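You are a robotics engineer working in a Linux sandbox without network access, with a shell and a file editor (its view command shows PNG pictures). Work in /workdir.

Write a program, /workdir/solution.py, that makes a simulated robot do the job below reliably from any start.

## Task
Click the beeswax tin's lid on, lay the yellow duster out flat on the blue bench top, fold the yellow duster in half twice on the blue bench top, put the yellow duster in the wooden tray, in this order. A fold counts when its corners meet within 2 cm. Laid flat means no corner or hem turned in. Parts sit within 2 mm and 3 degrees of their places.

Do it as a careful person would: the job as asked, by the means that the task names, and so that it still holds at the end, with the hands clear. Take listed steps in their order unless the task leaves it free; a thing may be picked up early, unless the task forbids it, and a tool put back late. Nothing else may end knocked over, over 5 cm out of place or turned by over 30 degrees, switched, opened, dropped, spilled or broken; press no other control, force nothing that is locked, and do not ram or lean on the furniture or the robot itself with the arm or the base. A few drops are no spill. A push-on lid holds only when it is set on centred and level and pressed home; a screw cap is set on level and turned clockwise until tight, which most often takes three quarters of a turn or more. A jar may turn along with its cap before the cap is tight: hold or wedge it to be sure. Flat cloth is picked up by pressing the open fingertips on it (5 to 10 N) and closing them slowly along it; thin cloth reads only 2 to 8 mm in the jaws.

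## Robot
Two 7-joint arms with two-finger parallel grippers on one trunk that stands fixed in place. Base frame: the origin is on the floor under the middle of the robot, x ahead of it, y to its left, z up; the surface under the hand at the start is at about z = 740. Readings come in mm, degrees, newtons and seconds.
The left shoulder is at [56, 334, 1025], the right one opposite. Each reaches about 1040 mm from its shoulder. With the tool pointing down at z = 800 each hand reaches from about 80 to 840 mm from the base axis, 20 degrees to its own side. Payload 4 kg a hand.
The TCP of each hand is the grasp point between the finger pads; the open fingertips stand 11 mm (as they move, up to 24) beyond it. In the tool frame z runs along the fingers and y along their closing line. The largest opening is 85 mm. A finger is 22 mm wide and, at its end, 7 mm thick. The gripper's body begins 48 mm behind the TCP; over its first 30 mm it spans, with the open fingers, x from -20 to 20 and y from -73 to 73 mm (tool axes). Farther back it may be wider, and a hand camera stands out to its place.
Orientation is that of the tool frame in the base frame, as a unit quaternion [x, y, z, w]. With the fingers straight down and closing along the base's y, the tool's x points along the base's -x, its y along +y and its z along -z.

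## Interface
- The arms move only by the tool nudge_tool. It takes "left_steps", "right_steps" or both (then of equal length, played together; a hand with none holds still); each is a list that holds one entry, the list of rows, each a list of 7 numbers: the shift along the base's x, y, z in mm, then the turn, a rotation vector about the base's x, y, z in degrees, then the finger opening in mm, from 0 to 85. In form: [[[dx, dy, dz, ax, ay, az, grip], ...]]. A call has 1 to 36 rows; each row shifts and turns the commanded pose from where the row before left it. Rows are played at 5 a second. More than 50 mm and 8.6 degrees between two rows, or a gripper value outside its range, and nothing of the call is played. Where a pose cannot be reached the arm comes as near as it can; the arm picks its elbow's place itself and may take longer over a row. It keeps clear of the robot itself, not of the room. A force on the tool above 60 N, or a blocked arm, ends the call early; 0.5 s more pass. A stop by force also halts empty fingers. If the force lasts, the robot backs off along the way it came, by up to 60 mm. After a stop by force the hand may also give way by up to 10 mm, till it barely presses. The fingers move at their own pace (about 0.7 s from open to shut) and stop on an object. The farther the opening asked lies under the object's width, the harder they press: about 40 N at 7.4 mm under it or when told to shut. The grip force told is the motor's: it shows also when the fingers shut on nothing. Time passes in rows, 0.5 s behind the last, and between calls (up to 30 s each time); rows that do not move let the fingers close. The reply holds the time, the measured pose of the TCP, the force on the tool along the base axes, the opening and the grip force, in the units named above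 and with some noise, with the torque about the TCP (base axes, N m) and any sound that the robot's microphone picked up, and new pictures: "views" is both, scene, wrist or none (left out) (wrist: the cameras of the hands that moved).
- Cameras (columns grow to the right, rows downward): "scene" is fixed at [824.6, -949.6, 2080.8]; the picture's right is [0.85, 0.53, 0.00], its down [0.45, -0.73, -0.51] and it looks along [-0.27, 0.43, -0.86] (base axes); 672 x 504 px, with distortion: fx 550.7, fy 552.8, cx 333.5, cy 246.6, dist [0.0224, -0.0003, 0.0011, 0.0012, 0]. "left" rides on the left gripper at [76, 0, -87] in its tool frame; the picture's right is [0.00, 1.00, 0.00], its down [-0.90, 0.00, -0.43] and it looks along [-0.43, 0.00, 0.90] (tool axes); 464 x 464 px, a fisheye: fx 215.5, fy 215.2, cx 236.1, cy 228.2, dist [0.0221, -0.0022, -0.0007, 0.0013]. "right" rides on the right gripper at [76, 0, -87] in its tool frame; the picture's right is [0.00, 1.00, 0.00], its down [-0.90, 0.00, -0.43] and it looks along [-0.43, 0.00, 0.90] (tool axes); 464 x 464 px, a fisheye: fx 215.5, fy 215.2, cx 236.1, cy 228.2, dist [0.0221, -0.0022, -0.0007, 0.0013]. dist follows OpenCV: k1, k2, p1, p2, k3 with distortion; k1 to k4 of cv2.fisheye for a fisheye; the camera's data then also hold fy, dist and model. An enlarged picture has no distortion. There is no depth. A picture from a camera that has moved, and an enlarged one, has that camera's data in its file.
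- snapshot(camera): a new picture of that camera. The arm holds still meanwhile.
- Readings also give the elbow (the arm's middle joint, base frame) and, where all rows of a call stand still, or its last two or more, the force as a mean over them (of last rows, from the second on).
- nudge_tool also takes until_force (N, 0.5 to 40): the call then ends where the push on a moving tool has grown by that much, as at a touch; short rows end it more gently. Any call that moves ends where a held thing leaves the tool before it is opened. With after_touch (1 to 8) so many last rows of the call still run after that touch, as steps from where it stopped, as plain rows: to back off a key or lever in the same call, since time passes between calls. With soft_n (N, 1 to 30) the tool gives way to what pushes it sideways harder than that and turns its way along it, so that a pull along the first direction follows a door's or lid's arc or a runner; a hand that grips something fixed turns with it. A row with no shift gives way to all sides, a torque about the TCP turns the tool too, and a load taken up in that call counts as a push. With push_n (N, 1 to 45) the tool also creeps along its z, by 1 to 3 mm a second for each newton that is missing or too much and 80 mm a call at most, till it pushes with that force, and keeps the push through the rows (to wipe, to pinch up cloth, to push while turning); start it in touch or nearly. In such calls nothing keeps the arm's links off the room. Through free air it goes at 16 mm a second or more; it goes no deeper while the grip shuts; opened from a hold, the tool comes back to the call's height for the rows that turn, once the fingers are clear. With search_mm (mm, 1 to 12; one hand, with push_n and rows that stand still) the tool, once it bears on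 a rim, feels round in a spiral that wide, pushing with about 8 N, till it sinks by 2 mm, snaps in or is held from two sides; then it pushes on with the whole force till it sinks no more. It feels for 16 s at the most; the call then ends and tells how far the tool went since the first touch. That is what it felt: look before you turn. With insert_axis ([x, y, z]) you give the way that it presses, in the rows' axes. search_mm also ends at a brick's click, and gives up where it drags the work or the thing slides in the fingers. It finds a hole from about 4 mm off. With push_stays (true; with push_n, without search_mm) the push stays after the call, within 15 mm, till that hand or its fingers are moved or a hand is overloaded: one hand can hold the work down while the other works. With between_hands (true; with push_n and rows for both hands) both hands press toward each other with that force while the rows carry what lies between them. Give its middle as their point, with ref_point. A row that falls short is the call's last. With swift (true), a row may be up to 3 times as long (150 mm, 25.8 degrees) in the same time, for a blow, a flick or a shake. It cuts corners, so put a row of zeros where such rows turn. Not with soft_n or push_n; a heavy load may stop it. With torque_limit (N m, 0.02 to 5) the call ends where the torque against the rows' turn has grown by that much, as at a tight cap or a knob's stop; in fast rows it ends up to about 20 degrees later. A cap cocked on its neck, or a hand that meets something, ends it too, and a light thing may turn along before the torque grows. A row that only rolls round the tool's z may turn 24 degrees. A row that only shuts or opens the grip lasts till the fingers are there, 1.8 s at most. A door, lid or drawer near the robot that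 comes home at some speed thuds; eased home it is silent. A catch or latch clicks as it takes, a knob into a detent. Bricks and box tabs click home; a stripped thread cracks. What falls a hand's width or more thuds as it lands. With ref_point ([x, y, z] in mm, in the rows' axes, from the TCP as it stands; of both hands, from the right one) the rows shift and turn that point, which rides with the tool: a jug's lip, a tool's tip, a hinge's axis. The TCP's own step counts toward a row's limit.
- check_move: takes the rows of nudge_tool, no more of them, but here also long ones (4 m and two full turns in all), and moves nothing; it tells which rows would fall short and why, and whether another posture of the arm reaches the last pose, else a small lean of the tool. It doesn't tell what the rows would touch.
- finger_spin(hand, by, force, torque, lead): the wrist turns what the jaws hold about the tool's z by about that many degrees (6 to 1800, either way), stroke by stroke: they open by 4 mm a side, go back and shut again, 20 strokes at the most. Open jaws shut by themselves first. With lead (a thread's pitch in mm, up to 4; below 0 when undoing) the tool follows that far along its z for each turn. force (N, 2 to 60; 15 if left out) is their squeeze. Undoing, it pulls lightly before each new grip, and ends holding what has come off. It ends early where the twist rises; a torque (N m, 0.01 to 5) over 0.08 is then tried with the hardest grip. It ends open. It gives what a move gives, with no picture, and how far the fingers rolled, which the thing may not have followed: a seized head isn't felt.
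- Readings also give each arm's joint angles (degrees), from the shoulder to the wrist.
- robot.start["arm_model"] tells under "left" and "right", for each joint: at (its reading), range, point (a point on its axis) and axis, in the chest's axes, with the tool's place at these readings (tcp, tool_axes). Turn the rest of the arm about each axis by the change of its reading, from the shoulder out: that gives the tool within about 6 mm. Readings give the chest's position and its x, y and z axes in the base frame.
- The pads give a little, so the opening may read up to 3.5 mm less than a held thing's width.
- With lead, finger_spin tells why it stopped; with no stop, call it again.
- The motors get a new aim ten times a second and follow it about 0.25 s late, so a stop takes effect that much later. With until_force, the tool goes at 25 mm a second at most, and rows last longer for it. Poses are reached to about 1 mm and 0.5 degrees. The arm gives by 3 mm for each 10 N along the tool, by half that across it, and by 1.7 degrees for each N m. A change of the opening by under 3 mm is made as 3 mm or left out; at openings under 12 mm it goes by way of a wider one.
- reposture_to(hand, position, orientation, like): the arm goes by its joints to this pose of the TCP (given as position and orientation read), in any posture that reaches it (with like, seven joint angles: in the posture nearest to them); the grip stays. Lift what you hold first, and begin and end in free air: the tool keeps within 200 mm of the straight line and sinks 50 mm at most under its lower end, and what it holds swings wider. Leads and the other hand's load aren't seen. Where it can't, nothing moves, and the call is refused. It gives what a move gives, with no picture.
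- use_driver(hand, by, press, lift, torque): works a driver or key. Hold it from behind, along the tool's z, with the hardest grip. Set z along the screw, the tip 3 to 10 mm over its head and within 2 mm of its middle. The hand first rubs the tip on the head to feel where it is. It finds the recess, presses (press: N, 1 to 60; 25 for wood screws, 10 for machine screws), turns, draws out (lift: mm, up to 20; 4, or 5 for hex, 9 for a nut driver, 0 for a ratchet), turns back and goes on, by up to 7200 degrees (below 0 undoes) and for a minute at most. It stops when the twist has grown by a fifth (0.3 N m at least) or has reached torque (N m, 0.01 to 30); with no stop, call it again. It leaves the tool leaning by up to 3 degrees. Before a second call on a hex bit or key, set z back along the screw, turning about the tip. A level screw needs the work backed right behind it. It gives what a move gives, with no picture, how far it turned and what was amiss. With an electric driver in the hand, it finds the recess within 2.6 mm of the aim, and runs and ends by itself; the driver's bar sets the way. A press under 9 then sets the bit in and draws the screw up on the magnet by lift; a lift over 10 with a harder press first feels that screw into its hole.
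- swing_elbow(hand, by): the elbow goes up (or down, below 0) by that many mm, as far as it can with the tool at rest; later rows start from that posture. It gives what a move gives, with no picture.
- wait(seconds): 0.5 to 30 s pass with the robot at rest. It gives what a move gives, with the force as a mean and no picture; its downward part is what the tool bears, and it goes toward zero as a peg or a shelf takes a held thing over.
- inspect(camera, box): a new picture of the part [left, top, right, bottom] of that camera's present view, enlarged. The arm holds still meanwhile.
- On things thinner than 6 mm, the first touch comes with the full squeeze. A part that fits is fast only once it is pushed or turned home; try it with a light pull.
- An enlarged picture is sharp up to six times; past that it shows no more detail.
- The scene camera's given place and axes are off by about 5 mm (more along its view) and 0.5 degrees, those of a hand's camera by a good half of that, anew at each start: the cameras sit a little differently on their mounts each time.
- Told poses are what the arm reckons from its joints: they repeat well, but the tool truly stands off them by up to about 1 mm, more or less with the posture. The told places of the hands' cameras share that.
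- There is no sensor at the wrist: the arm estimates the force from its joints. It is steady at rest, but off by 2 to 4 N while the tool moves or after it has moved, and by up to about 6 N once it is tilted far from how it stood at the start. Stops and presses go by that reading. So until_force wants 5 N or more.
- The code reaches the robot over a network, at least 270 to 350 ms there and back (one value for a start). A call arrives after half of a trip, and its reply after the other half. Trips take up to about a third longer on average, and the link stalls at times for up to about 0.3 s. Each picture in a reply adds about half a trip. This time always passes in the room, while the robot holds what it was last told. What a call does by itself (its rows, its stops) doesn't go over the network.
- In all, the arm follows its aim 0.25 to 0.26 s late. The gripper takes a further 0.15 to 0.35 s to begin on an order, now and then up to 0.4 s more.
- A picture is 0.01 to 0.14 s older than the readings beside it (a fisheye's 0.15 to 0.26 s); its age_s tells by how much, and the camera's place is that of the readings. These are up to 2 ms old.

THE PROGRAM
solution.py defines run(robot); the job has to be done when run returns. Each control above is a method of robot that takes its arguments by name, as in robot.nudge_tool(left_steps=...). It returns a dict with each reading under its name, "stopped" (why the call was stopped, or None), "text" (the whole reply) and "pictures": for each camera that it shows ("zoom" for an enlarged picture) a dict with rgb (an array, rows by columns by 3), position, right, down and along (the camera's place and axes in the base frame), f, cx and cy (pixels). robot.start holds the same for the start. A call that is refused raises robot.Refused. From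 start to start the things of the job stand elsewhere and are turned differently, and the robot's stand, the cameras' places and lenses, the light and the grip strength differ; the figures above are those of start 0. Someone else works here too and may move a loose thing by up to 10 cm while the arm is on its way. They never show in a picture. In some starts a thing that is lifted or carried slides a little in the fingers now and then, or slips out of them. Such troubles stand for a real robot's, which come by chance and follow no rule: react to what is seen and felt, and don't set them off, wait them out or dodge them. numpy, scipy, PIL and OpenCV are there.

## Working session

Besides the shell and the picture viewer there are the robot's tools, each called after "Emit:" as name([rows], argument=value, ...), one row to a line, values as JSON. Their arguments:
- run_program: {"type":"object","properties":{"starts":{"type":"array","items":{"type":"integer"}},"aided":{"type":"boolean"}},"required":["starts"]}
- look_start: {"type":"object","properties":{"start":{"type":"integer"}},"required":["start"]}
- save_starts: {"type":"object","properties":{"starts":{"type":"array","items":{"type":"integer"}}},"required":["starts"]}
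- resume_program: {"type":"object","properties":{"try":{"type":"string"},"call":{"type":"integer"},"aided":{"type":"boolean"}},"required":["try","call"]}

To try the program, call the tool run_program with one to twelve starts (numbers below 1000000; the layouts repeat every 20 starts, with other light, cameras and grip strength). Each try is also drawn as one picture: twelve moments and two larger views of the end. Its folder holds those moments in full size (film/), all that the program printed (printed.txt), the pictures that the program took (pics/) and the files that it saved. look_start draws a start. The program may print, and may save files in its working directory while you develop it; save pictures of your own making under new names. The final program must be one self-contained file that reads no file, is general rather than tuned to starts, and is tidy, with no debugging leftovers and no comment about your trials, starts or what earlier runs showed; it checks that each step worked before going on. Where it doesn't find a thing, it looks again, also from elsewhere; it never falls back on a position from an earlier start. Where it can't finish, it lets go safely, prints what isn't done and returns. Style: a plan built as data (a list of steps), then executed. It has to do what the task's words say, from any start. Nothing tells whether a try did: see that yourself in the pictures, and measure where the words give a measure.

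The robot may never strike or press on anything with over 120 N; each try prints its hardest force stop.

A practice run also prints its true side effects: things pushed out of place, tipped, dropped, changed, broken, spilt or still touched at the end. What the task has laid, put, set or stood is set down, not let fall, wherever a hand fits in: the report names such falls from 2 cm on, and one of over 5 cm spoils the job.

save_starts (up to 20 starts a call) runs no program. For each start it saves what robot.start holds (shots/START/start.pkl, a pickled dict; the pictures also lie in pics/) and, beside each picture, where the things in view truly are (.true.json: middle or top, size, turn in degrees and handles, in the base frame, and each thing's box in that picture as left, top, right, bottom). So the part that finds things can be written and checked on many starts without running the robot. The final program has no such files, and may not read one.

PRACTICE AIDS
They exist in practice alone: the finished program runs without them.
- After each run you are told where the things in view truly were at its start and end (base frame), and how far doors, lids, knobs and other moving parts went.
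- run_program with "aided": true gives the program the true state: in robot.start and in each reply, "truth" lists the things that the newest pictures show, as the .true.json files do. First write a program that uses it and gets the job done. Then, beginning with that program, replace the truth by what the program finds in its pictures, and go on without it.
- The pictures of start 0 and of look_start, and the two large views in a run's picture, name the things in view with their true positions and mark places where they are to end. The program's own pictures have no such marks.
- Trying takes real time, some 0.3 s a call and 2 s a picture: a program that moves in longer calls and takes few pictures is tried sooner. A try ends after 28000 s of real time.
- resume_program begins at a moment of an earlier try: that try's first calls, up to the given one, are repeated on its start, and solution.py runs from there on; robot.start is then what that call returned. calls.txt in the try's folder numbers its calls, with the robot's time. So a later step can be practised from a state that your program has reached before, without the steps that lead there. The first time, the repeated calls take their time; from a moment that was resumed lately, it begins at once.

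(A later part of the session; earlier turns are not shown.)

```bash
cd /workdir/dev; cat plan.py
```

```text
# ---------------------------------------------------------------- planning the duster's moves

class Bite(namedtuple("Bite", "point way opening lead slant", defaults=[50.0, 0.5, 0.0])):
    """A pinch whose jaws shut along `way` and meet at `point`. With a lead of 0 both fingers sweep alike;
    with 0.5 the hand goes along, so that the inner finger rests and only the outer one sweeps.
    Fingers that slant in towards the other hand press with their corners, which takes a lower layer along."""

    def middle(self):
        return self.point - self.way * self.opening * self.lead

    def span(self, beyond=0.0, count=6):
        return self.middle() + np.outer(np.linspace(-1, 1, count), self.way * (self.opening / 2 + beyond))


class Carry:
    """One or two bites and the way that they go. On the way they turn by `turn`. Two hands end side by side,
    with the jaws shutting along x: `width` apart, or else just as they began."""

    def __init__(self, bites, turn, width=None):
        self.bites, self.turn, self.width = bites, turn, width
        self.origin = np.mean([bite.point for bite in bites.values()], axis=0)
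        self.offsets = {hand: bite.point - self.origin for hand, bite in bites.items()}
        self.turns = {hand: turn + ((90 - azimuth(bite.way) - turn) % 180 - 90) * (len(bites) > 1)
                      for hand, bite in bites.items()}
        self.poses = side_by_side({hand: self.first_poses(hand) for hand in bites})
        self.route = []     # the hands' poses, one dict after the other
        self.hung = None    # the place and height to which they first rise
        self.goal = None    # where the duster's middle will be
        self.ahead = None   # the direction of the last drag

    def first_poses(self, hand):
        bite = self.bites[hand]
        poses = level_poses(hand, above(bite.middle(), 4 - 0.0014 * bite.opening ** 2),
                            yaw_for(hand, bite.middle(), bite.way, self.turns[hand]))
        return [pose for pose in poses if not bite.slant or -pose.lean @ unit(self.offsets[hand]) > bite.slant - 1]

    def poses_at(self, middle, height, share=1.0, lean=(0.0, 0.0)):
        """The hands' poses round a point, with a share of the turn made."""
        poses = {}
        for hand, offset in self.offsets.items():
            slant = self.bites[hand].slant
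            reach, way = norm(offset) + CREEP * slant, heading(azimuth(offset) + self.turn * share)
            if self.width:
                reach += (self.width / 2 - reach) * share
                slant = splay(reach)
            tip = above(middle + way * reach, height + 0.19 * slant)
            yaw = np.clip(self.poses[hand].yaw + self.turns[hand] * share, outward(hand, tip) - 140, outward(hand, tip) + 140)
            poses[hand] = free_pose(hand, tip, yaw, lean - slant * way)
        return poses

    def go(self, *point, **options):
        self.route.append(self.poses_at(*point, **options))

    def rise(self, start, heights):
        """Lift the cloth off the bench, and only then take it aside and turn it."""
        for height, share in zip(heights, (0.0, 0.1, 0.55, 1.0)):
            self.go(self.origin + (start - self.origin) * share, height, share)
        self.hung = start, heights[-1]

    def comb(self, bench, y, hanging):
        """Dip the hanging cloth behind the bench's front edge and pull it up over it,
        which strokes its lower corners out straight."""
        for back, height in ((-32, hanging + 40), (-32, max(hanging - 100, 55)), (22, max(hanging - 110, 48))):
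            self.go(np.array([bench.front + back, y]), height, lean=(-18.0, 0.0))

    def land(self, end, ahead, trailing, floor=0.0):
        """End the drag with the wrists ahead of the fingertips, so that the pinched ridge will tip over forward."""
        self.ahead, self.goal = ahead, end - ahead * trailing
        self.go(end - ahead * 20, floor + 32, lean=ahead * -18.0)
        self.go(end, floor + LANDING, lean=ahead * -22.0)
        return self


def lay_places(bench, travel, length, width, lead, farthest=740.0):
    """End points for a drag along `travel`, each with the cost of the strip of bench that it covers."""
    ends = np.mgrid[270:800:10, -420:421:10].reshape(2, -1).T.astype(float)
    back, side = (a.ravel() for a in np.meshgrid(np.linspace(-lead, length - lead, 13), np.linspace(-0.5, 0.5, 9)))
    way = heading(travel)
    spots = ends[:, None] - np.outer(back, way) + np.outer(side * width, across(way))
    x, y = spots[..., 0], abs(spots[..., 1] + 20)
    room = bench.room(spots)
    cramped = np.maximum(45 - room, 0) ** 2 + 4000 * (room < 6) + 2 * np.maximum(28 - bench.inside(spots), 0) ** 2
    remote = 0.01 * np.maximum(y - 170, 0) ** 2 + 0.1 * np.maximum(np.maximum(x - farthest, 350 - x), 0) ** 2
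    return ends, (cramped + remote).mean(axis=1) + 0.25 * cramped.max(axis=1)


def lane(bench):
    """The y of the clearest strip for the open duster, from the bench's front edge back."""
    ys = np.arange(-260.0, 161.0, 5.0)
    strip = np.mgrid[10:431:20, -DUSTER / 2:DUSTER / 2 + 1:15].reshape(2, -1).T + [bench.front, 0]
    cramped = np.maximum(60 - bench.room(strip + np.outer(ys, [0, 1])[:, None]), 0) ** 2
    return ys[np.argmin(cramped.mean(axis=1) + cramped.max(axis=1) + 0.01 * (ys + 40) ** 2)]


# -------- spreading

def hem_pairs(duster, bench):
    """Pairs of bites on one hem, each with how promising it is and the length of hem between them."""
    for hem in duster.hems():
        along = np.r_[0, np.cumsum(norm(np.diff(hem.points, axis=0)))]
        choices = []
        for index in range(4, len(along) - 4):
            way = across(unit(hem.points[index + 4] - hem.points[index - 4]))
            bite = Bite(hem.points[index] + way * 57, way)
            if min(along[index], along[-1] - along[index]) > 19 and bench.clearance(bite.span(4)).min() > 15:
                at_corner = np.dot(hem.cornered, [along[index] < 40, along[-1] - along[index] < 40])
                choices.append((along[index], 70 * at_corner - duster.doubt(bite), bite))
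        pairs = [(b[0] - a[0] + a[1] + b[1], a, b) for a, b in itertools.combinations(choices, 2)
                 if min(b[0] - a[0], norm(a[2].point - b[2].point)) > NARROWEST and a[2].way @ b[2].way > 0.4]
        if pairs:
            promise, first, second = max(pairs, key=lambda pair: pair[0])
            hidden = max(DUSTER - 6 - along[-1], 0) if all(hem.cornered) and along[-1] > 285 else 0
            yield promise, (first[2], second[2]), second[0] - first[0] + hidden - 3


def tip_bites(duster, bench, used, opening):
    """For each place that may be a corner, the bites that would take it, each with its worth and the best first."""
    for point, inward, chance in duster.tips():
        size = opening if duster.view.read(duster.depth, point) < 12 else SHALLOW
        worth = 100 * chance - 70 * sum(norm(point - place) < 70 for place in used)
        bites = []
        for swing in (0, 40, -40, 80, -80):
            way = heading(azimuth(inward) + swing)
            bite = Bite(point + inward * (27 + abs(swing) / 8) + way * size / 2, way, size)
            if bench.clearance(bite.span(4)).min() > 15:
                bites.append((worth - 0.3 * duster.doubt(bite) - 0.4 * abs(swing), bite))
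        if bites:
            yield sorted(bites, key=lambda entry: -entry[0])


def tip_pairs(duster, tips):
    """Pairs of bites at two such places. Those with the duster's middle between them tend to be opposite corners."""
    for (first, a), (second, b) in itertools.combinations([bites[0] for bites in tips], 2):
        width = norm(a.point - b.point)
        if NARROWEST < width < WIDEST + 40:
            opposite = max(80 - norm((a.point + b.point) / 2 - duster.centre), 0) * (width / 260) ** 2
            yield 50 + first + second + 0.25 * min(width, 220) - opposite, (a, b), width


def hang_carries(bench, y, bites, width, nearly_open):
    """Ways for both hands to hang the duster up between them."""
    start = np.array([min(bench.front + 465, 880) if nearly_open and width > WHOLE_HEM else bench.front + 100, y])
    height = 350 + max(WIDEST - width, 0) * 0.35
    for left, right in sorted((bites, bites[::-1]), key=lambda pair: pair[1].point[1] - pair[0].point[1]):
        carry = Carry({"left": left, "right": right}, wrap(90 - azimuth(left.point - right.point)), width)
        if abs(carry.turn) < 110 and carry.poses:
            carry.rise(start, (60, 230, height, height))
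            yield carry


def lay_back(carry, bench, y):
    """Draw the hanging duster in over the front edge, which leaves its lower hem in full view."""
    end = np.array([min(bench.front + 420, 760), y])
    carry.comb(bench, y, 290)
    carry.go(end - [60, 0], 65)
    carry.land(end, heading(0), 110)


def lay_forward(carry, bench, y):
    """Draw the hanging duster down towards the robot until the held hem is past the front edge,
    where it can hang out its creases."""
    end = np.array([bench.front - 15, y])
    for back, height, lean in ((min(480, 880 - end[0]), 335, 0), (285, 260, 0), (60, 60, -18), (0, LANDING, -18)):
        carry.go(end + [back, 0], height, lean=(lean, 0.0))
    carry.ahead, carry.goal = heading(180), end + [130, 0]


def draw_in(duster, bench):
    """Both hands press on the far corners and slide the overhanging duster back onto the bench."""
    inner = duster.view.points[duster.depth > 30]
    shift = np.array([bench.front + DUSTER + 30 - np.percentile(duster.outline[:, 0], 90), 0.0])
    carry = Carry({hand: Bite(inner[np.argmax(inner @ [1, side])] + shift + [0, 2 * side], heading(90), 30.0, 0.0)
                   for hand, side in SIDE.items()}, 0.0)
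    if carry.poses:
        carry.route, carry.goal = [carry.poses], np.array([bench.front + 30 + DUSTER / 2, duster.centre[1]])
        carry.poses = {hand: pose.shifted(-np.r_[shift + [0, 2 * SIDE[hand]], 0]) for hand, pose in carry.poses.items()}
        yield carry


def corner_strokes(duster):
    """For each diagonal, the poses in which both hands come down, skim outwards to its corners and press them."""
    corners = duster.full_corners()
    for pair in (corners[0::2], corners[1::2]):
        stroke = []
        for inset, height in ((60, 110), (60, 35), (60, 6), (11, 6), (10, -2)):
            tips = (above(end + unit(duster.centre - end) * inset, height) for end in sorted(pair, key=lambda end: -end[1]))
            poses = {hand: free_pose(hand, tip, outward(hand, tip)) for hand, tip in zip(HANDS, tips)}
            stroke.append({hand: pose.shifted(UP * 0.19 * norm(pose.lean)) for hand, pose in poses.items()})
        yield stroke


def single_carries(bench, bite, flip):
    """Ways for one hand to hang the duster up by one point and draw it out long on the bench."""
    for hand in sorted(HANDS, key=lambda hand: -SIDE[hand] * bite.point[1]):
        options = []
        for travel in range(0, 360, 15):
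            ends, costs = lay_places(bench, travel, 470, 220, 75)
            starts = ends - heading(travel) * 480
            far = norm(starts - SHOULDER[hand][:2])
            fits = ((far > 340) & (far < 850) & (norm(ends - SHOULDER[hand][:2]) < 740) & (SIDE[hand] * starts[:, 1] > -220)
                    & (starts[:, 0] > max(bench.front, 300)) & (starts[:, 0] < bench.front + BENCH_DEPTH - 20))
            turn = wrap(travel + 180 * (not flip) - azimuth(bite.way))
            costs = costs + 120 * heading(travel)[0] ** 2 + 2 * max(abs(turn) - 110, 0) + 1e4 * ~fits
            options.append((costs.min(), heading(travel), turn, ends[np.argmin(costs)]))
        _, way, turn, end = min(options, key=lambda option: option[0])
        carry = Carry({hand: bite}, turn)
        if carry.poses:
            carry.rise(end - way * 480, (80, 300, 450, 480))
            carry.go(end - way * 50, 60)
            yield carry.land(end, way, 170)


# -------- folding

def fold_carries(duster, bench, ends, opening, grips, goal):
    """Ways to lay two opposite edges on each other: both hands pinch the line midway between them near its ends,
    hang both halves from it and draw them down one on the other. `grips` holds the inset and the slant
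    for an end that is a fold and for one that is a hem."""
    way = unit(ends[0].inward - ends[1].inward)
    bites = []
    for end, inward in zip(duster.chord((ends[0].middle + ends[1].middle) / 2, across(way)), (across(way), -across(way))):
        inset, slant = grips[int(duster.hemmed[norm(duster.outline - end) < 40].mean() > 0.5)]
        bites.append(Bite(end + inward * inset, way, opening, 0.0, slant))
    hanging = DUSTER / 2 + 9 - opening / 2
    for left, right in sorted((bites, bites[::-1]), key=lambda pair: (pair[1].point - pair[0].point) @ [-0.3, 1.0]):
        carry = Carry({"left": left, "right": right}, wrap(90 - azimuth(left.point - right.point)))
        if abs(carry.turn) < 125 and carry.poses:
            carry.rise(np.array([bench.front + 80, goal[1]]), (100, hanging + 40, hanging + 45, hanging + 45))
            carry.comb(bench, goal[1], hanging)
            yield carry.land(goal + [hanging - 92, 0], heading(0), hanging - 92)


def first_folds(duster, bench):
    edges, goal = duster.edges(), np.array([max(bench.front + 145, 440), lane(bench)])
    for ends in sorted((edges[0::2], edges[1::2]), key=lambda ends: -abs(ends[0].inward[0])):
        yield from fold_carries(duster, bench, ends, 50.0, [(24, 0), (24, 0)], goal)


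def second_folds(duster, bench):
    edges, goal = duster.edges(), np.array([bench.front + 140, min(lane(bench) + 40, 30)])
    ends = min(edges[0::2], edges[1::2], key=lambda ends: ends[0].length + ends[1].length)
    yield from fold_carries(duster, bench, ends, 78.0, [(23, 0), (40, 30)], goal)


def tray_carries(duster, tray):
    """The right hand ploughs up a folded side, with all four layers in it, and tows the duster in over the tray's rim."""
    way = heading(tray.yaw - 90)
    folds = sorted(duster.edges(), key=lambda edge: edge.hemmed)[:2]
    fold = min(folds, key=lambda edge: edge.inward[0])
    first, last = duster.chord(fold.middle, fold.inward)
    bite = Bite(first + fold.inward * 74, fold.inward, 80.0)
    carry = Carry({"right": bite}, wrap(azimuth(way) - azimuth(-fold.inward)))
    if carry.poses:
        gate = tray.centre - way * (TRAY / 2 + 50)
        for part, height, share in ((0.0, 30, 0.0), (0.35, 34, 0.5), (0.7, 52, 0.85), (1.0, 85, 1.0)):
            carry.go(bite.point + (gate - bite.point) * part, height, share)
        carry.go(tray.centre - way * 80, 85)
        beyond = norm(last - first) / 2 - 54
        yield carry.land(tray.centre + way * beyond, way, beyond, TRAY_FLOOR + 4)
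```

```bash
cd /workdir/dev; cat job.py
```

```text
# ---------------------------------------------------------------- the robot at its bench

class Station(Arms):
    """The arms with their cameras, and what these have seen of the bench."""

    def __init__(self, robot):
        super().__init__(robot)
        self.bench = None
        self.camera_error = {}
        self.gains = {hand: np.ones(3) for hand in HANDS}

    def corrected(self, hand, picture):
        error = self.pose(hand).rotation().apply(self.camera_error.get(hand, np.zeros(3)))
        rgb = np.clip(picture["rgb"] * self.gains[hand], 0, 255).astype(np.uint8)
        return dict(picture, rgb=rgb, position=picture["position"] - error)

    def snapshot(self, hand):
        return self.corrected(hand, self.call("snapshot", camera=hand)["pictures"][hand])

    def enlarge(self, hand, picture, points):
        pixels = project(picture, points)
        middle, half = (pixels.max(axis=0) + pixels.min(axis=0)) / 2, np.ptp(pixels, axis=0).max() / 2 + 2
        box = np.clip([*(middle - half), *(middle + half)], 0, len(picture["rgb"]) - 1)
        return self.corrected(hand, self.call("inspect", camera=hand, box=[int(edge) for edge in box])["pictures"]["zoom"])

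    def view_from(self, hand, pose):
        """A picture from a pose, with the other hand out of the way."""
        self.move({hand: [pose], other(hand): [parked(other(hand))]}, 300, 16)
        return self.snapshot(hand)

    def reposture(self, hand, pose):
        self.call("reposture_to", hand=hand, position=pose.tcp().tolist(), orientation=pose.rotation().as_quat().tolist(), like=POSTURE)

    def unwind(self):
        """Bring back an arm whose joints have crept towards their ends."""
        for hand in HANDS:
            first, _, third = self.state[hand + "_joint angles"][:3]
            if abs(first) > 100 or abs(third) > 65:
                self.move({hand: [parked(hand)] for hand in HANDS}, 300, 16)
                self.reposture(hand, parked(hand))

    def overview(self, hand, place):
        self.opening[hand] = 85.0
        self.unwind()
        picture = self.view_from(hand, look_pose(hand, place, 300.0))
        self.bench.update(picture)
        return picture

    def survey(self, _):
        """Bring both arms to a posture with room for the wrists, and map the bench."""
        for hand, y in (("left", 380.0), ("right", -300.0)):
            self.reposture(hand, Pose(np.array([350.0, y, 1010.0]), 0.0, np.zeros(2)))
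            self.gains[hand] *= white_balance(self.snapshot(hand))
        self.bench = Bench([self.snapshot(hand) for hand in HANDS])
        self.overview("right", self.bench.spot(280, 0))

    def calibrate(self, hand, place, height, locate):
        """Find how a camera sits on its mount: its error turns with the hand, while a thing stays put."""
        if hand in self.camera_error:
            return
        axes, places = [], []
        for turn in (85, 0, -85):
            places.append(locate(self.view_from(hand, look_pose(hand, place, height, [turn]))))
            axes.append(np.c_[np.eye(2), self.pose(hand).rotation().as_matrix()[:2, :2]])
        solution = np.linalg.lstsq(np.vstack(axes), np.ravel(places), rcond=None)[0]
        if abs(np.vstack(axes) @ solution - np.ravel(places)).max() > 1.5:
            raise Setback("something moved while the camera was being checked")
        self.camera_error[hand] = np.r_[solution[2:], 0.0]

    def make_safe(self):
        """Set down whatever is held, on the bench, and lift the open hands."""
        holding = [hand for hand in HANDS if self.opening[hand] < self.gap(hand) - 1.5]
        if holding and max(self.height(hand) for hand in holding) > 20:
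            now = {hand: self.pose(hand) for hand in holding}
            middle = np.mean([pose.tip[:2] for pose in now.values()], axis=0)
            spots = middle + np.mgrid[-400:401:20, -400:401:20].reshape(2, -1).T
            spot = min(spots, key=lambda spot: norm(spot - middle) + 20 * sum(
                max(70 - self.bench.clearance(pose.tip[:2] + spot - middle), 0) for pose in now.values()))
            now = {hand: pose.shifted(np.r_[spot - middle, max(BENCH + 45 - pose.tip[2], 0)]) for hand, pose in now.items()}
            self.play(self.rows({hand: [pose] for hand, pose in now.items()}, 120.0, 8.0))
            self.lower({hand: free_pose(hand, above(pose.tip, 0), pose.yaw) for hand, pose in now.items()})
        for hand in holding:
            self.stay([hand], 1, min(self.gap(hand) + 25, 85.0))
        low = [hand for hand in HANDS if self.height(hand) < 120]
        if low:
            self.lift(low, 110)


class Tin:
    """The beeswax tin and its lid; the left hand's work."""

    HAND = "left"

    def __init__(self, station):
        self.station = station
        self.shut = False

    def look(self):
        """The places of the tin and the lid, unless the tin is shut."""
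        station, found = self.station, {}
        for back, aside in ((140, 330), (200, 160), (140, 470), (330, 330), (200, -100)):
            if self.shut or len(found) == 2:
                return found
            spot = station.bench.spot(back, aside)
            for disc in find_discs(station.overview(self.HAND, spot), station.bench, spot, (LID + TIN) / 2, 420.0):
                found.setdefault("lid" if disc.lettered else "tin", disc.place)
        return found

    def middle(self, picture, near, height):
        box = [above(near + heading(angle) * 38, height) for angle in range(0, 360, 45)]
        return disc_middle(self.station.enlarge(self.HAND, picture, np.array(box)), near, height)

    def pick_out(self, picture, near, height, lettered):
        for disc in find_discs(picture, self.station.bench, near, height, 160.0):
            if disc.lettered == lettered:
                return disc.place
        raise Setback("the tin or its lid is not where it was seen")

    def sight(self, place, height, lettered):
        """The exact middle of the lid or the tin, seen from close above, and the picture."""
        for _ in range(4):
            picture = self.station.view_from(self.HAND, look_pose(self.HAND, place, height + 15))
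            place, aimed = self.pick_out(picture, place, height, lettered), place
            if norm(place - aimed) < 5:
                return self.middle(picture, place, height), picture
        raise Setback("the tin or its lid does not stay put")

    def upright(self, place, height):
        return Pose(above(place, height), self.station.pose(self.HAND).yaw, np.zeros(2))

    def seat(self, picture):
        """Where the lid seems to sit in the jaws, in the hand's own axes."""
        pose = self.station.pose(self.HAND)
        offset = self.middle(picture, pose.tip[:2], pose.tip[2] - BENCH + LID + 1) - pose.tip[:2]
        return pose.rotation().inv().apply(np.r_[offset, 0.0])

    def take_lid(self, place, top):
        station, hand = self.station, self.HAND
        station.opening[hand] = 78.0
        station.move({hand: [self.upright(place, top + 15)]})
        station.lower({hand: self.upright(place, top - LID - 1)})
        if station.height(hand) > top - LID + 1:
            raise Setback("the fingers met something on their way to the lid")
        station.stay([hand], 2, 50.0)
        if not 55 < station.gap(hand) < 64:
            raise Setback("the jaws missed the lid")

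    def set_lid(self, place):
        station, hand = self.station, self.HAND
        station.sounds = ""
        station.move({hand: [self.upright(place, TIN + 14)]})
        station.move({hand: [self.upright(place, TIN + 7)]}, 60)
        station.lower({hand: self.upright(place, TIN - 14)}, 6.0)
        station.stay([hand], 8, push_n=20)
        station.stay([hand], 1, 74.0)
        station.lift([hand], 35)

    def press_home(self, place):
        """Press the lid's middle with the shut fingertips; returns how high its top then is."""
        station, hand = self.station, self.HAND
        station.opening[hand] = 0.0
        station.move({hand: [self.upright(station.pose(hand).tip, 52), self.upright(place, 52)]}, 60)
        station.lower({hand: self.upright(place, SHUT_TIN - 5)}, 6.0)
        station.stay([hand], 10, push_n=36)
        top = station.height(hand)
        station.lift([hand], 35)
        station.opening[hand] = 85.0
        return top

    def close(self, found):
        station, hand = self.station, self.HAND
        if "lid" not in found:
            raise Setback("the lid is nowhere to be seen")
        if "tin" in found:
            station.calibrate(hand, found["lid"], 120.0, lambda picture: self.middle(
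                picture, self.pick_out(picture, found["lid"], LID, True), LID))
            self.take_lid(self.sight(found["lid"], LID, True)[0], LID)
            seat = self.seat(station.snapshot(hand))
            station.lift([hand], 40)
            tin, picture = self.sight(found["tin"], TIN, False)
            if norm(self.seat(picture) - seat) > 4 or station.gap(hand) < 55:
                raise Setback("the lid slid in the jaws")
            self.set_lid(tin)
            found["lid"] = tin
        lid = self.sight(found["lid"], SHUT_TIN + 4, True)[0]
        top = self.press_home(lid)
        if -2 < top - SHUT_TIN < (1.8 if "snap" in station.sounds else 0.9):
            self.shut, station.bench.tin = True, lid
        elif top > SHUT_TIN:
            self.take_lid(self.sight(lid, top, True)[0], top)
            station.lift([hand], 15)
            raise Setback("the lid did not go home")


class Laundry:
    """The duster, from its heap to the tray."""

    def __init__(self, station):
        self.station = station
        self.place = None       # where the duster was last seen or laid
        self.seen = None        # how it looked, as long as it has not been touched since
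        self.picture = None     # the whole picture that showed it
        self.tray = None
        self.used = []          # places where it has just been held
        self.shares = []        # how open it was before each move towards flat
        self.last = None        # "slid in" or "smoothed", if that was the last move
        self.chance = np.random.default_rng(0)

    # -------- looking

    def search(self):
        bench = self.station.bench
        spots = [bench.spot(back, aside) for back, aside in ((150, 0), (330, 0), (200, -330), (200, 330), (40, 0))]
        for spot in spots if self.place is None else [self.place] + spots:
            hand = "left" if spot[1] > -240 else "right"
            picture = self.station.overview(hand, spot)
            with contextlib.suppress(Setback):
                return hand, spot, picture, Duster(TopView([picture], spot - 450, spot + 450, 2.0), bench)
        raise Lost("the duster is nowhere to be seen")

    def look(self):
        """The duster as it lies now, seen from straight above."""
        station = self.station
        if self.seen is not None:
            return self.seen
        for _ in range(3):
            hand, spot, picture, rough = self.search()
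            self.place = (rough.outline.min(axis=0) + rough.outline.max(axis=0)) / 2
            if norm(self.place - spot) < 80:
                break
        count = 1 if np.ptp(rough.outline, axis=0).max() < 260 else 4
        spots = rough.view.points[rough.view.grown(rough.mask, 16)]
        sector = (np.degrees(np.arctan2(*(spots - self.place).T[::-1])) - station.pose(hand).yaw) % 360 * count // 360
        pictures = [station.enlarge(hand, picture, np.c_[part, np.full(len(part), BENCH)])
                    for part in (spots[sector == index] for index in range(count)) if len(part) > 50]
        self.picture = picture
        self.seen = Duster(TopView([picture] + pictures, spots.min(axis=0) - 35, spots.max(axis=0) + 35), station.bench)
        return self.seen

    def has_moved(self, duster, hand):
        """Whether a hand that hovers over the duster sees it lie otherwise than it was seen."""
        before = duster.view
        now = TopView([self.station.snapshot(hand)], before.low, before.points[-1, -1] + before.step / 2, before.step)
        near = now.seen & (norm(now.points - now.eye[:2]) < 170)
        gone = now.blue & before.grown(duster.mask, -12)
        come = now.yellow & before.blue & ~before.grown(duster.mask, 30)
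        return (near & (gone | come)).sum() * now.step ** 2 > 500

    def find_tray(self):
        station = self.station
        spots = [station.bench.spot(back, aside) for back, aside in ((150, -390), (250, -300), (150, -480))]
        for spot in spots if self.tray is None else [self.tray.centre] + spots:
            tray = find_tray(station.overview("right", spot), spot)
            if tray.match > 0.55:
                self.tray = tray
                return tray
        raise Setback("the tray is nowhere to be seen")

    def is_flat(self, duster):
        return self.last == "smoothed" and duster.lies_open() and duster.worst_corner()[0] < 9

    def is_folded(self, duster, spread=SPREAD_ON_BENCH):
        return duster.folded_twice() and (duster.corner_spread() < spread or self.station.state["time"] > PATIENCE)

    def is_put_away(self, duster):
        tray = find_tray(self.picture, duster.centre)
        return tray.match > 0.45 and duster.lies_in(tray) and self.is_folded(duster, SPREAD_IN_TRAY)

    # -------- handling

    def first_possible(self, carries):
        self.seen = None
        for carry in itertools.islice(carries, 14):
            route = [{hand: pose.shifted(UP * 90) for hand, pose in carry.poses.items()}, carry.poses, *carry.route]
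            if self.station.can_move({hand: [poses.get(hand, parked(hand)) for poses in route] for hand in HANDS}):
                return carry
        raise Setback("the hands cannot get at the duster")

    def press_on(self, carry, duster):
        """Bring the open fingertips down on the duster, making sure that it still lies as it was seen."""
        station, poses = self.station, carry.poses
        station.opening.update({hand: bite.opening for hand, bite in carry.bites.items()})
        paths = {hand: [poses[hand].shifted(UP * by) if hand in poses else parked(hand) for by in (90, 36)] for hand in HANDS}
        station.move(paths, [300, 200], 16)
        if duster.area > 0.6 * DUSTER ** 2 or duster.is_packet():
            if any(self.has_moved(duster, hand) for hand in poses):
                raise Setback("the duster has been moved")
        station.lower(poses, 10.0)
        station.stay(poses, 5, push_n=PRESS)
        if max(station.height(hand) for hand in poses) > 22:
            raise Setback("something hard lies under the fingers")

    def pinch(self, carry, duster, thickest=26.0, firm=False):
        """Press the open fingertips on the cloth and close them along it. Jaws that have stopped early
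        shut once more, just clear of the bench."""
        station, bites = self.station, carry.bites
        self.press_on(carry, duster)
        station.opening.update(dict.fromkeys(bites, 0.0))
        station.play({hand: [[*(bite.way * bite.opening * bite.lead * share), 0.1 * sway, 0, 0, 0, 0]
                             for share, sway in ((0.35, 1), (0.35, -1), (0.2, 1), (0.08, -1), (0.02, 1), (0, -1))]
                      for hand, bite in bites.items()}, push_n=PRESS)
        if max(station.gap(hand) for hand in bites) > 20:
            station.stay(bites, 4, push_n=PRESS)
        station.play({hand: [[0, 0, 4 + 0.3 * PRESS, 0, 0, 0, 0], [0] * 7] for hand in bites})
        for _ in range(2):
            weak = [hand for hand in bites if station.squeeze(hand) < max(8, 0.8 * station.strongest * firm)]
            if weak:
                station.opening.update({hand: max(station.gap(hand) + 0.5, 4.0) for hand in weak})
                station.stay(weak)
                station.stay(weak, 1, 0.0)
        if not all(1.0 < station.gap(hand) < thickest for hand in bites):
            station.opening.update({hand: station.gap(hand) + 25 for hand in bites})
            station.stay(bites)
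            raise Setback("the pinch did not take the cloth well")

    def follow(self, route):
        """Carry cloth along a route. If a hand loses its hold, the rest is set down without leaving the bench."""
        station, lead = self.station, next(iter(route[0]))
        for _ in range(5):
            if min(station.gap(hand) for hand in route[0]) < 1.0:
                route = [poses for poses in route[:-1] if poses[lead].tip[0] > station.bench.front + 40] + route[-1:]
            corners = [station.pose(lead).tip] + [poses[lead].tip for poses in route]
            reply = station.play(station.rows({hand: [poses[hand] for poses in route] for hand in route[0]}, 180.0, 12.0))
            if not let_go(reply):
                break
            here = station.pose(lead).tip
            route = route[np.argmin([norm(here - a) + norm(here - b) - norm(a - b) for a, b in zip(corners, corners[1:])]):]
        if reply["stopped"]:
            raise Setback(reply["stopped"])

    def stretch(self, carry):
        """Draw the hands apart until the cloth between them is taut; returns whether it became so."""
        station = self.station
        carry.width = WIDEST
        station.play(station.rows({hand: [pose] for hand, pose in carry.poses_at(*carry.hung).items()}, 12.0, 8.0), until_force=6.0)
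        width = norm(station.pose("left").tip - station.pose("right").tip)
        carry.width = max(width - 10, NARROWEST)
        return width < WIDEST - 4

    def set_down(self, carry):
        """Follow the route, then open the fingers and draw them off forward, so that the ridge between them lies down."""
        station = self.station
        self.place, self.used = carry.goal, [pose.tip[:2] for pose in carry.route[-1].values()]
        self.follow(carry.route)
        station.opening.update({hand: station.gap(hand) + 20 for hand in carry.bites})
        station.stay(carry.bites)
        station.move({hand: [station.pose(hand).shifted(np.r_[carry.ahead * 34, 10])] for hand in carry.bites}, 80)
        station.lift(carry.bites)

    # -------- the steps

    def spreading_carries(self, duster, y):
        """Carries that open the duster further, the most promising first. The longer it has not opened, the more they vary."""
        bench, share = self.station.bench, duster.area / DUSTER ** 2
        self.shares.append(share)
        gains = np.diff(np.maximum.accumulate(self.shares), prepend=0) > 0.03
        stale = len(gains) - 1 - np.flatnonzero(gains)[-1]
        tips = list(tip_bites(duster, bench, self.used, SHALLOW if stale % 2 else 46.0))
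        dog_eared = self.last and duster.hemmed.mean() > 0.92 and stale % 3 < 2
        pairs = []
        for promise, bites, width in [*hem_pairs(duster, bench), *tip_pairs(duster, tips)] if share > 0.33 else []:
            if dog_eared and min(norm(bite.point - duster.worst_corner()[1]) for bite in bites) < 120:
                promise += 220 * (width > WHOLE_HEM)
            pairs.append((promise + 12 * min(stale, 4) * self.chance.normal(), bites, width))
        for promise, bites, width in sorted(pairs, key=lambda pair: -pair[0])[:7]:
            if promise > 110 + 15 * (stale % 4) * (share < 0.75):
                yield from hang_carries(bench, y, bites, width, share > NEARLY_OPEN)
        flip = share > 0.4 and duster.inner_hem.sum() < 250
        singles = sorted(itertools.chain(*tips), key=lambda entry: -entry[0] - 0.4 * norm(entry[1].point - duster.centre))
        middle = duster.view.points[ndimage.maximum_position(duster.depth)]
        for bite in [bite for _, bite in singles[:4]] + [Bite(middle, heading(90), 44.0, 0.0)]:
            yield from single_carries(bench, bite, flip)

    def slide_in(self, duster):
        station = self.station
        carry = self.first_possible(draw_in(duster, station.bench))
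        self.press_on(carry, duster)
        self.place, self.last = carry.goal, "slid in"
        paths = {hand: [station.pose(hand).shifted(pose.tip - carry.poses[hand].tip)] for hand, pose in carry.route[0].items()}
        station.play(station.rows(paths, 60.0, 8.0), push_n=5)
        station.lift(carry.bites)

    def smooth(self, duster):
        """Lay down any corner that stands up, which does not show from above."""
        station = self.station
        self.seen, self.last = None, "smoothed"
        station.opening.update(dict.fromkeys(HANDS, 14.0))
        for high, low, *skim in corner_strokes(duster):
            station.move({hand: [high[hand], low[hand]] for hand in HANDS}, [300, 200], 16)
            for poses in skim:
                station.lower(poses)
            station.stay(HANDS, 3, push_n=PRESS)
            station.lift(HANDS)

    def spread(self, duster):
        """One move towards a flat duster."""
        bench, y = self.station.bench, lane(self.station.bench)
        if duster.overhangs(bench) and self.last != "slid in":
            return self.slide_in(duster)
        if duster.lies_open() and self.last != "smoothed":
            return self.smooth(duster)
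        carry = self.first_possible(self.spreading_carries(duster, y))
        self.used += [bite.point for bite in carry.bites.values()]
        self.last = None
        self.pinch(carry, duster)
        if len(carry.bites) == 2:
            self.follow(carry.route)
            taut = self.stretch(carry) if carry.width < WIDEST - 25 else carry.width < WIDEST + 8
            square = taut and carry.width > WHOLE_HEM and duster.area > NEARLY_OPEN * DUSTER ** 2
            carry.route = [carry.poses_at(*carry.hung)]
            (lay_forward if square else lay_back)(carry, bench, y)
        self.set_down(carry)

    def fold(self, duster, carries, **grip):
        self.shares, self.last = [], None
        carry = self.first_possible(carries(duster, self.station.bench))
        self.pinch(carry, duster, **grip)
        self.set_down(carry)

    def fold_once(self, duster):
        self.fold(duster, first_folds, thickest=8.0)

    def fold_again(self, duster):
        self.fold(duster, second_folds, thickest=18.0, firm=True)

    def put_away(self, duster):
        carry = self.first_possible(tray_carries(duster, self.find_tray()))
        self.pinch(carry, duster, firm=True)
        self.set_down(carry)


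# ---------------------------------------------------------------- the plan

Step = namedtuple("Step", "goal look done ready act tries")


def make_plan(station):
    """Each step looks; if it is done the next follows, if it cannot begin the one before is taken up again."""
    tin, laundry = Tin(station), Laundry(station)

    def always(_):
        return True

    return [
        Step("find the bench", lambda: station.bench, bool, always, station.survey, 3),
        Step("click the tin's lid on", tin.look, lambda _: tin.shut, always, tin.close, 8),
        Step("lay the duster out flat", laundry.look, laundry.is_flat, always, laundry.spread, 64),
        Step("fold the duster in half", laundry.look, Duster.folded_once, laundry.is_flat, laundry.fold_once, 12),
        Step("fold the duster in half again", laundry.look, laundry.is_folded, Duster.folded_once, laundry.fold_again, 12),
        Step("put the duster in the tray", laundry.look, laundry.is_put_away, laundry.is_folded, laundry.put_away, 10),
        Step("have the fold's corners meet", laundry.look, lambda duster: duster.corner_spread() < SPREAD_IN_TRAY, always, None, 0),
    ]


def run(robot):
    station = Station(robot)
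    plan = make_plan(station)
    tries = [0] * len(plan)
    index = 0
    while index < len(plan):
        step = plan[index]
        try:
            sight = step.look()
            if step.done(sight):
                index += 1
            elif not step.ready(sight):
                index -= 1
            elif tries[index] >= step.tries:
                break
            else:
                step.act(sight)
                tries[index] += 1
        except (Setback, robot.Refused) as trouble:
            print(f"{step.goal}: {trouble}")
            tries[index] += 1
            with contextlib.suppress(Setback, robot.Refused):
                station.make_safe()
            if tries[index] > step.tries:
                break
        except Lost as trouble:
            print(f"{step.goal}: {trouble}")
            break
    with contextlib.suppress(Setback, robot.Refused):
        station.move({hand: [parked(hand)] for hand in HANDS})
    print("Not done: " + "; ".join(step.goal for step in plan[index:]) if plan[index:] else "Done.")
```

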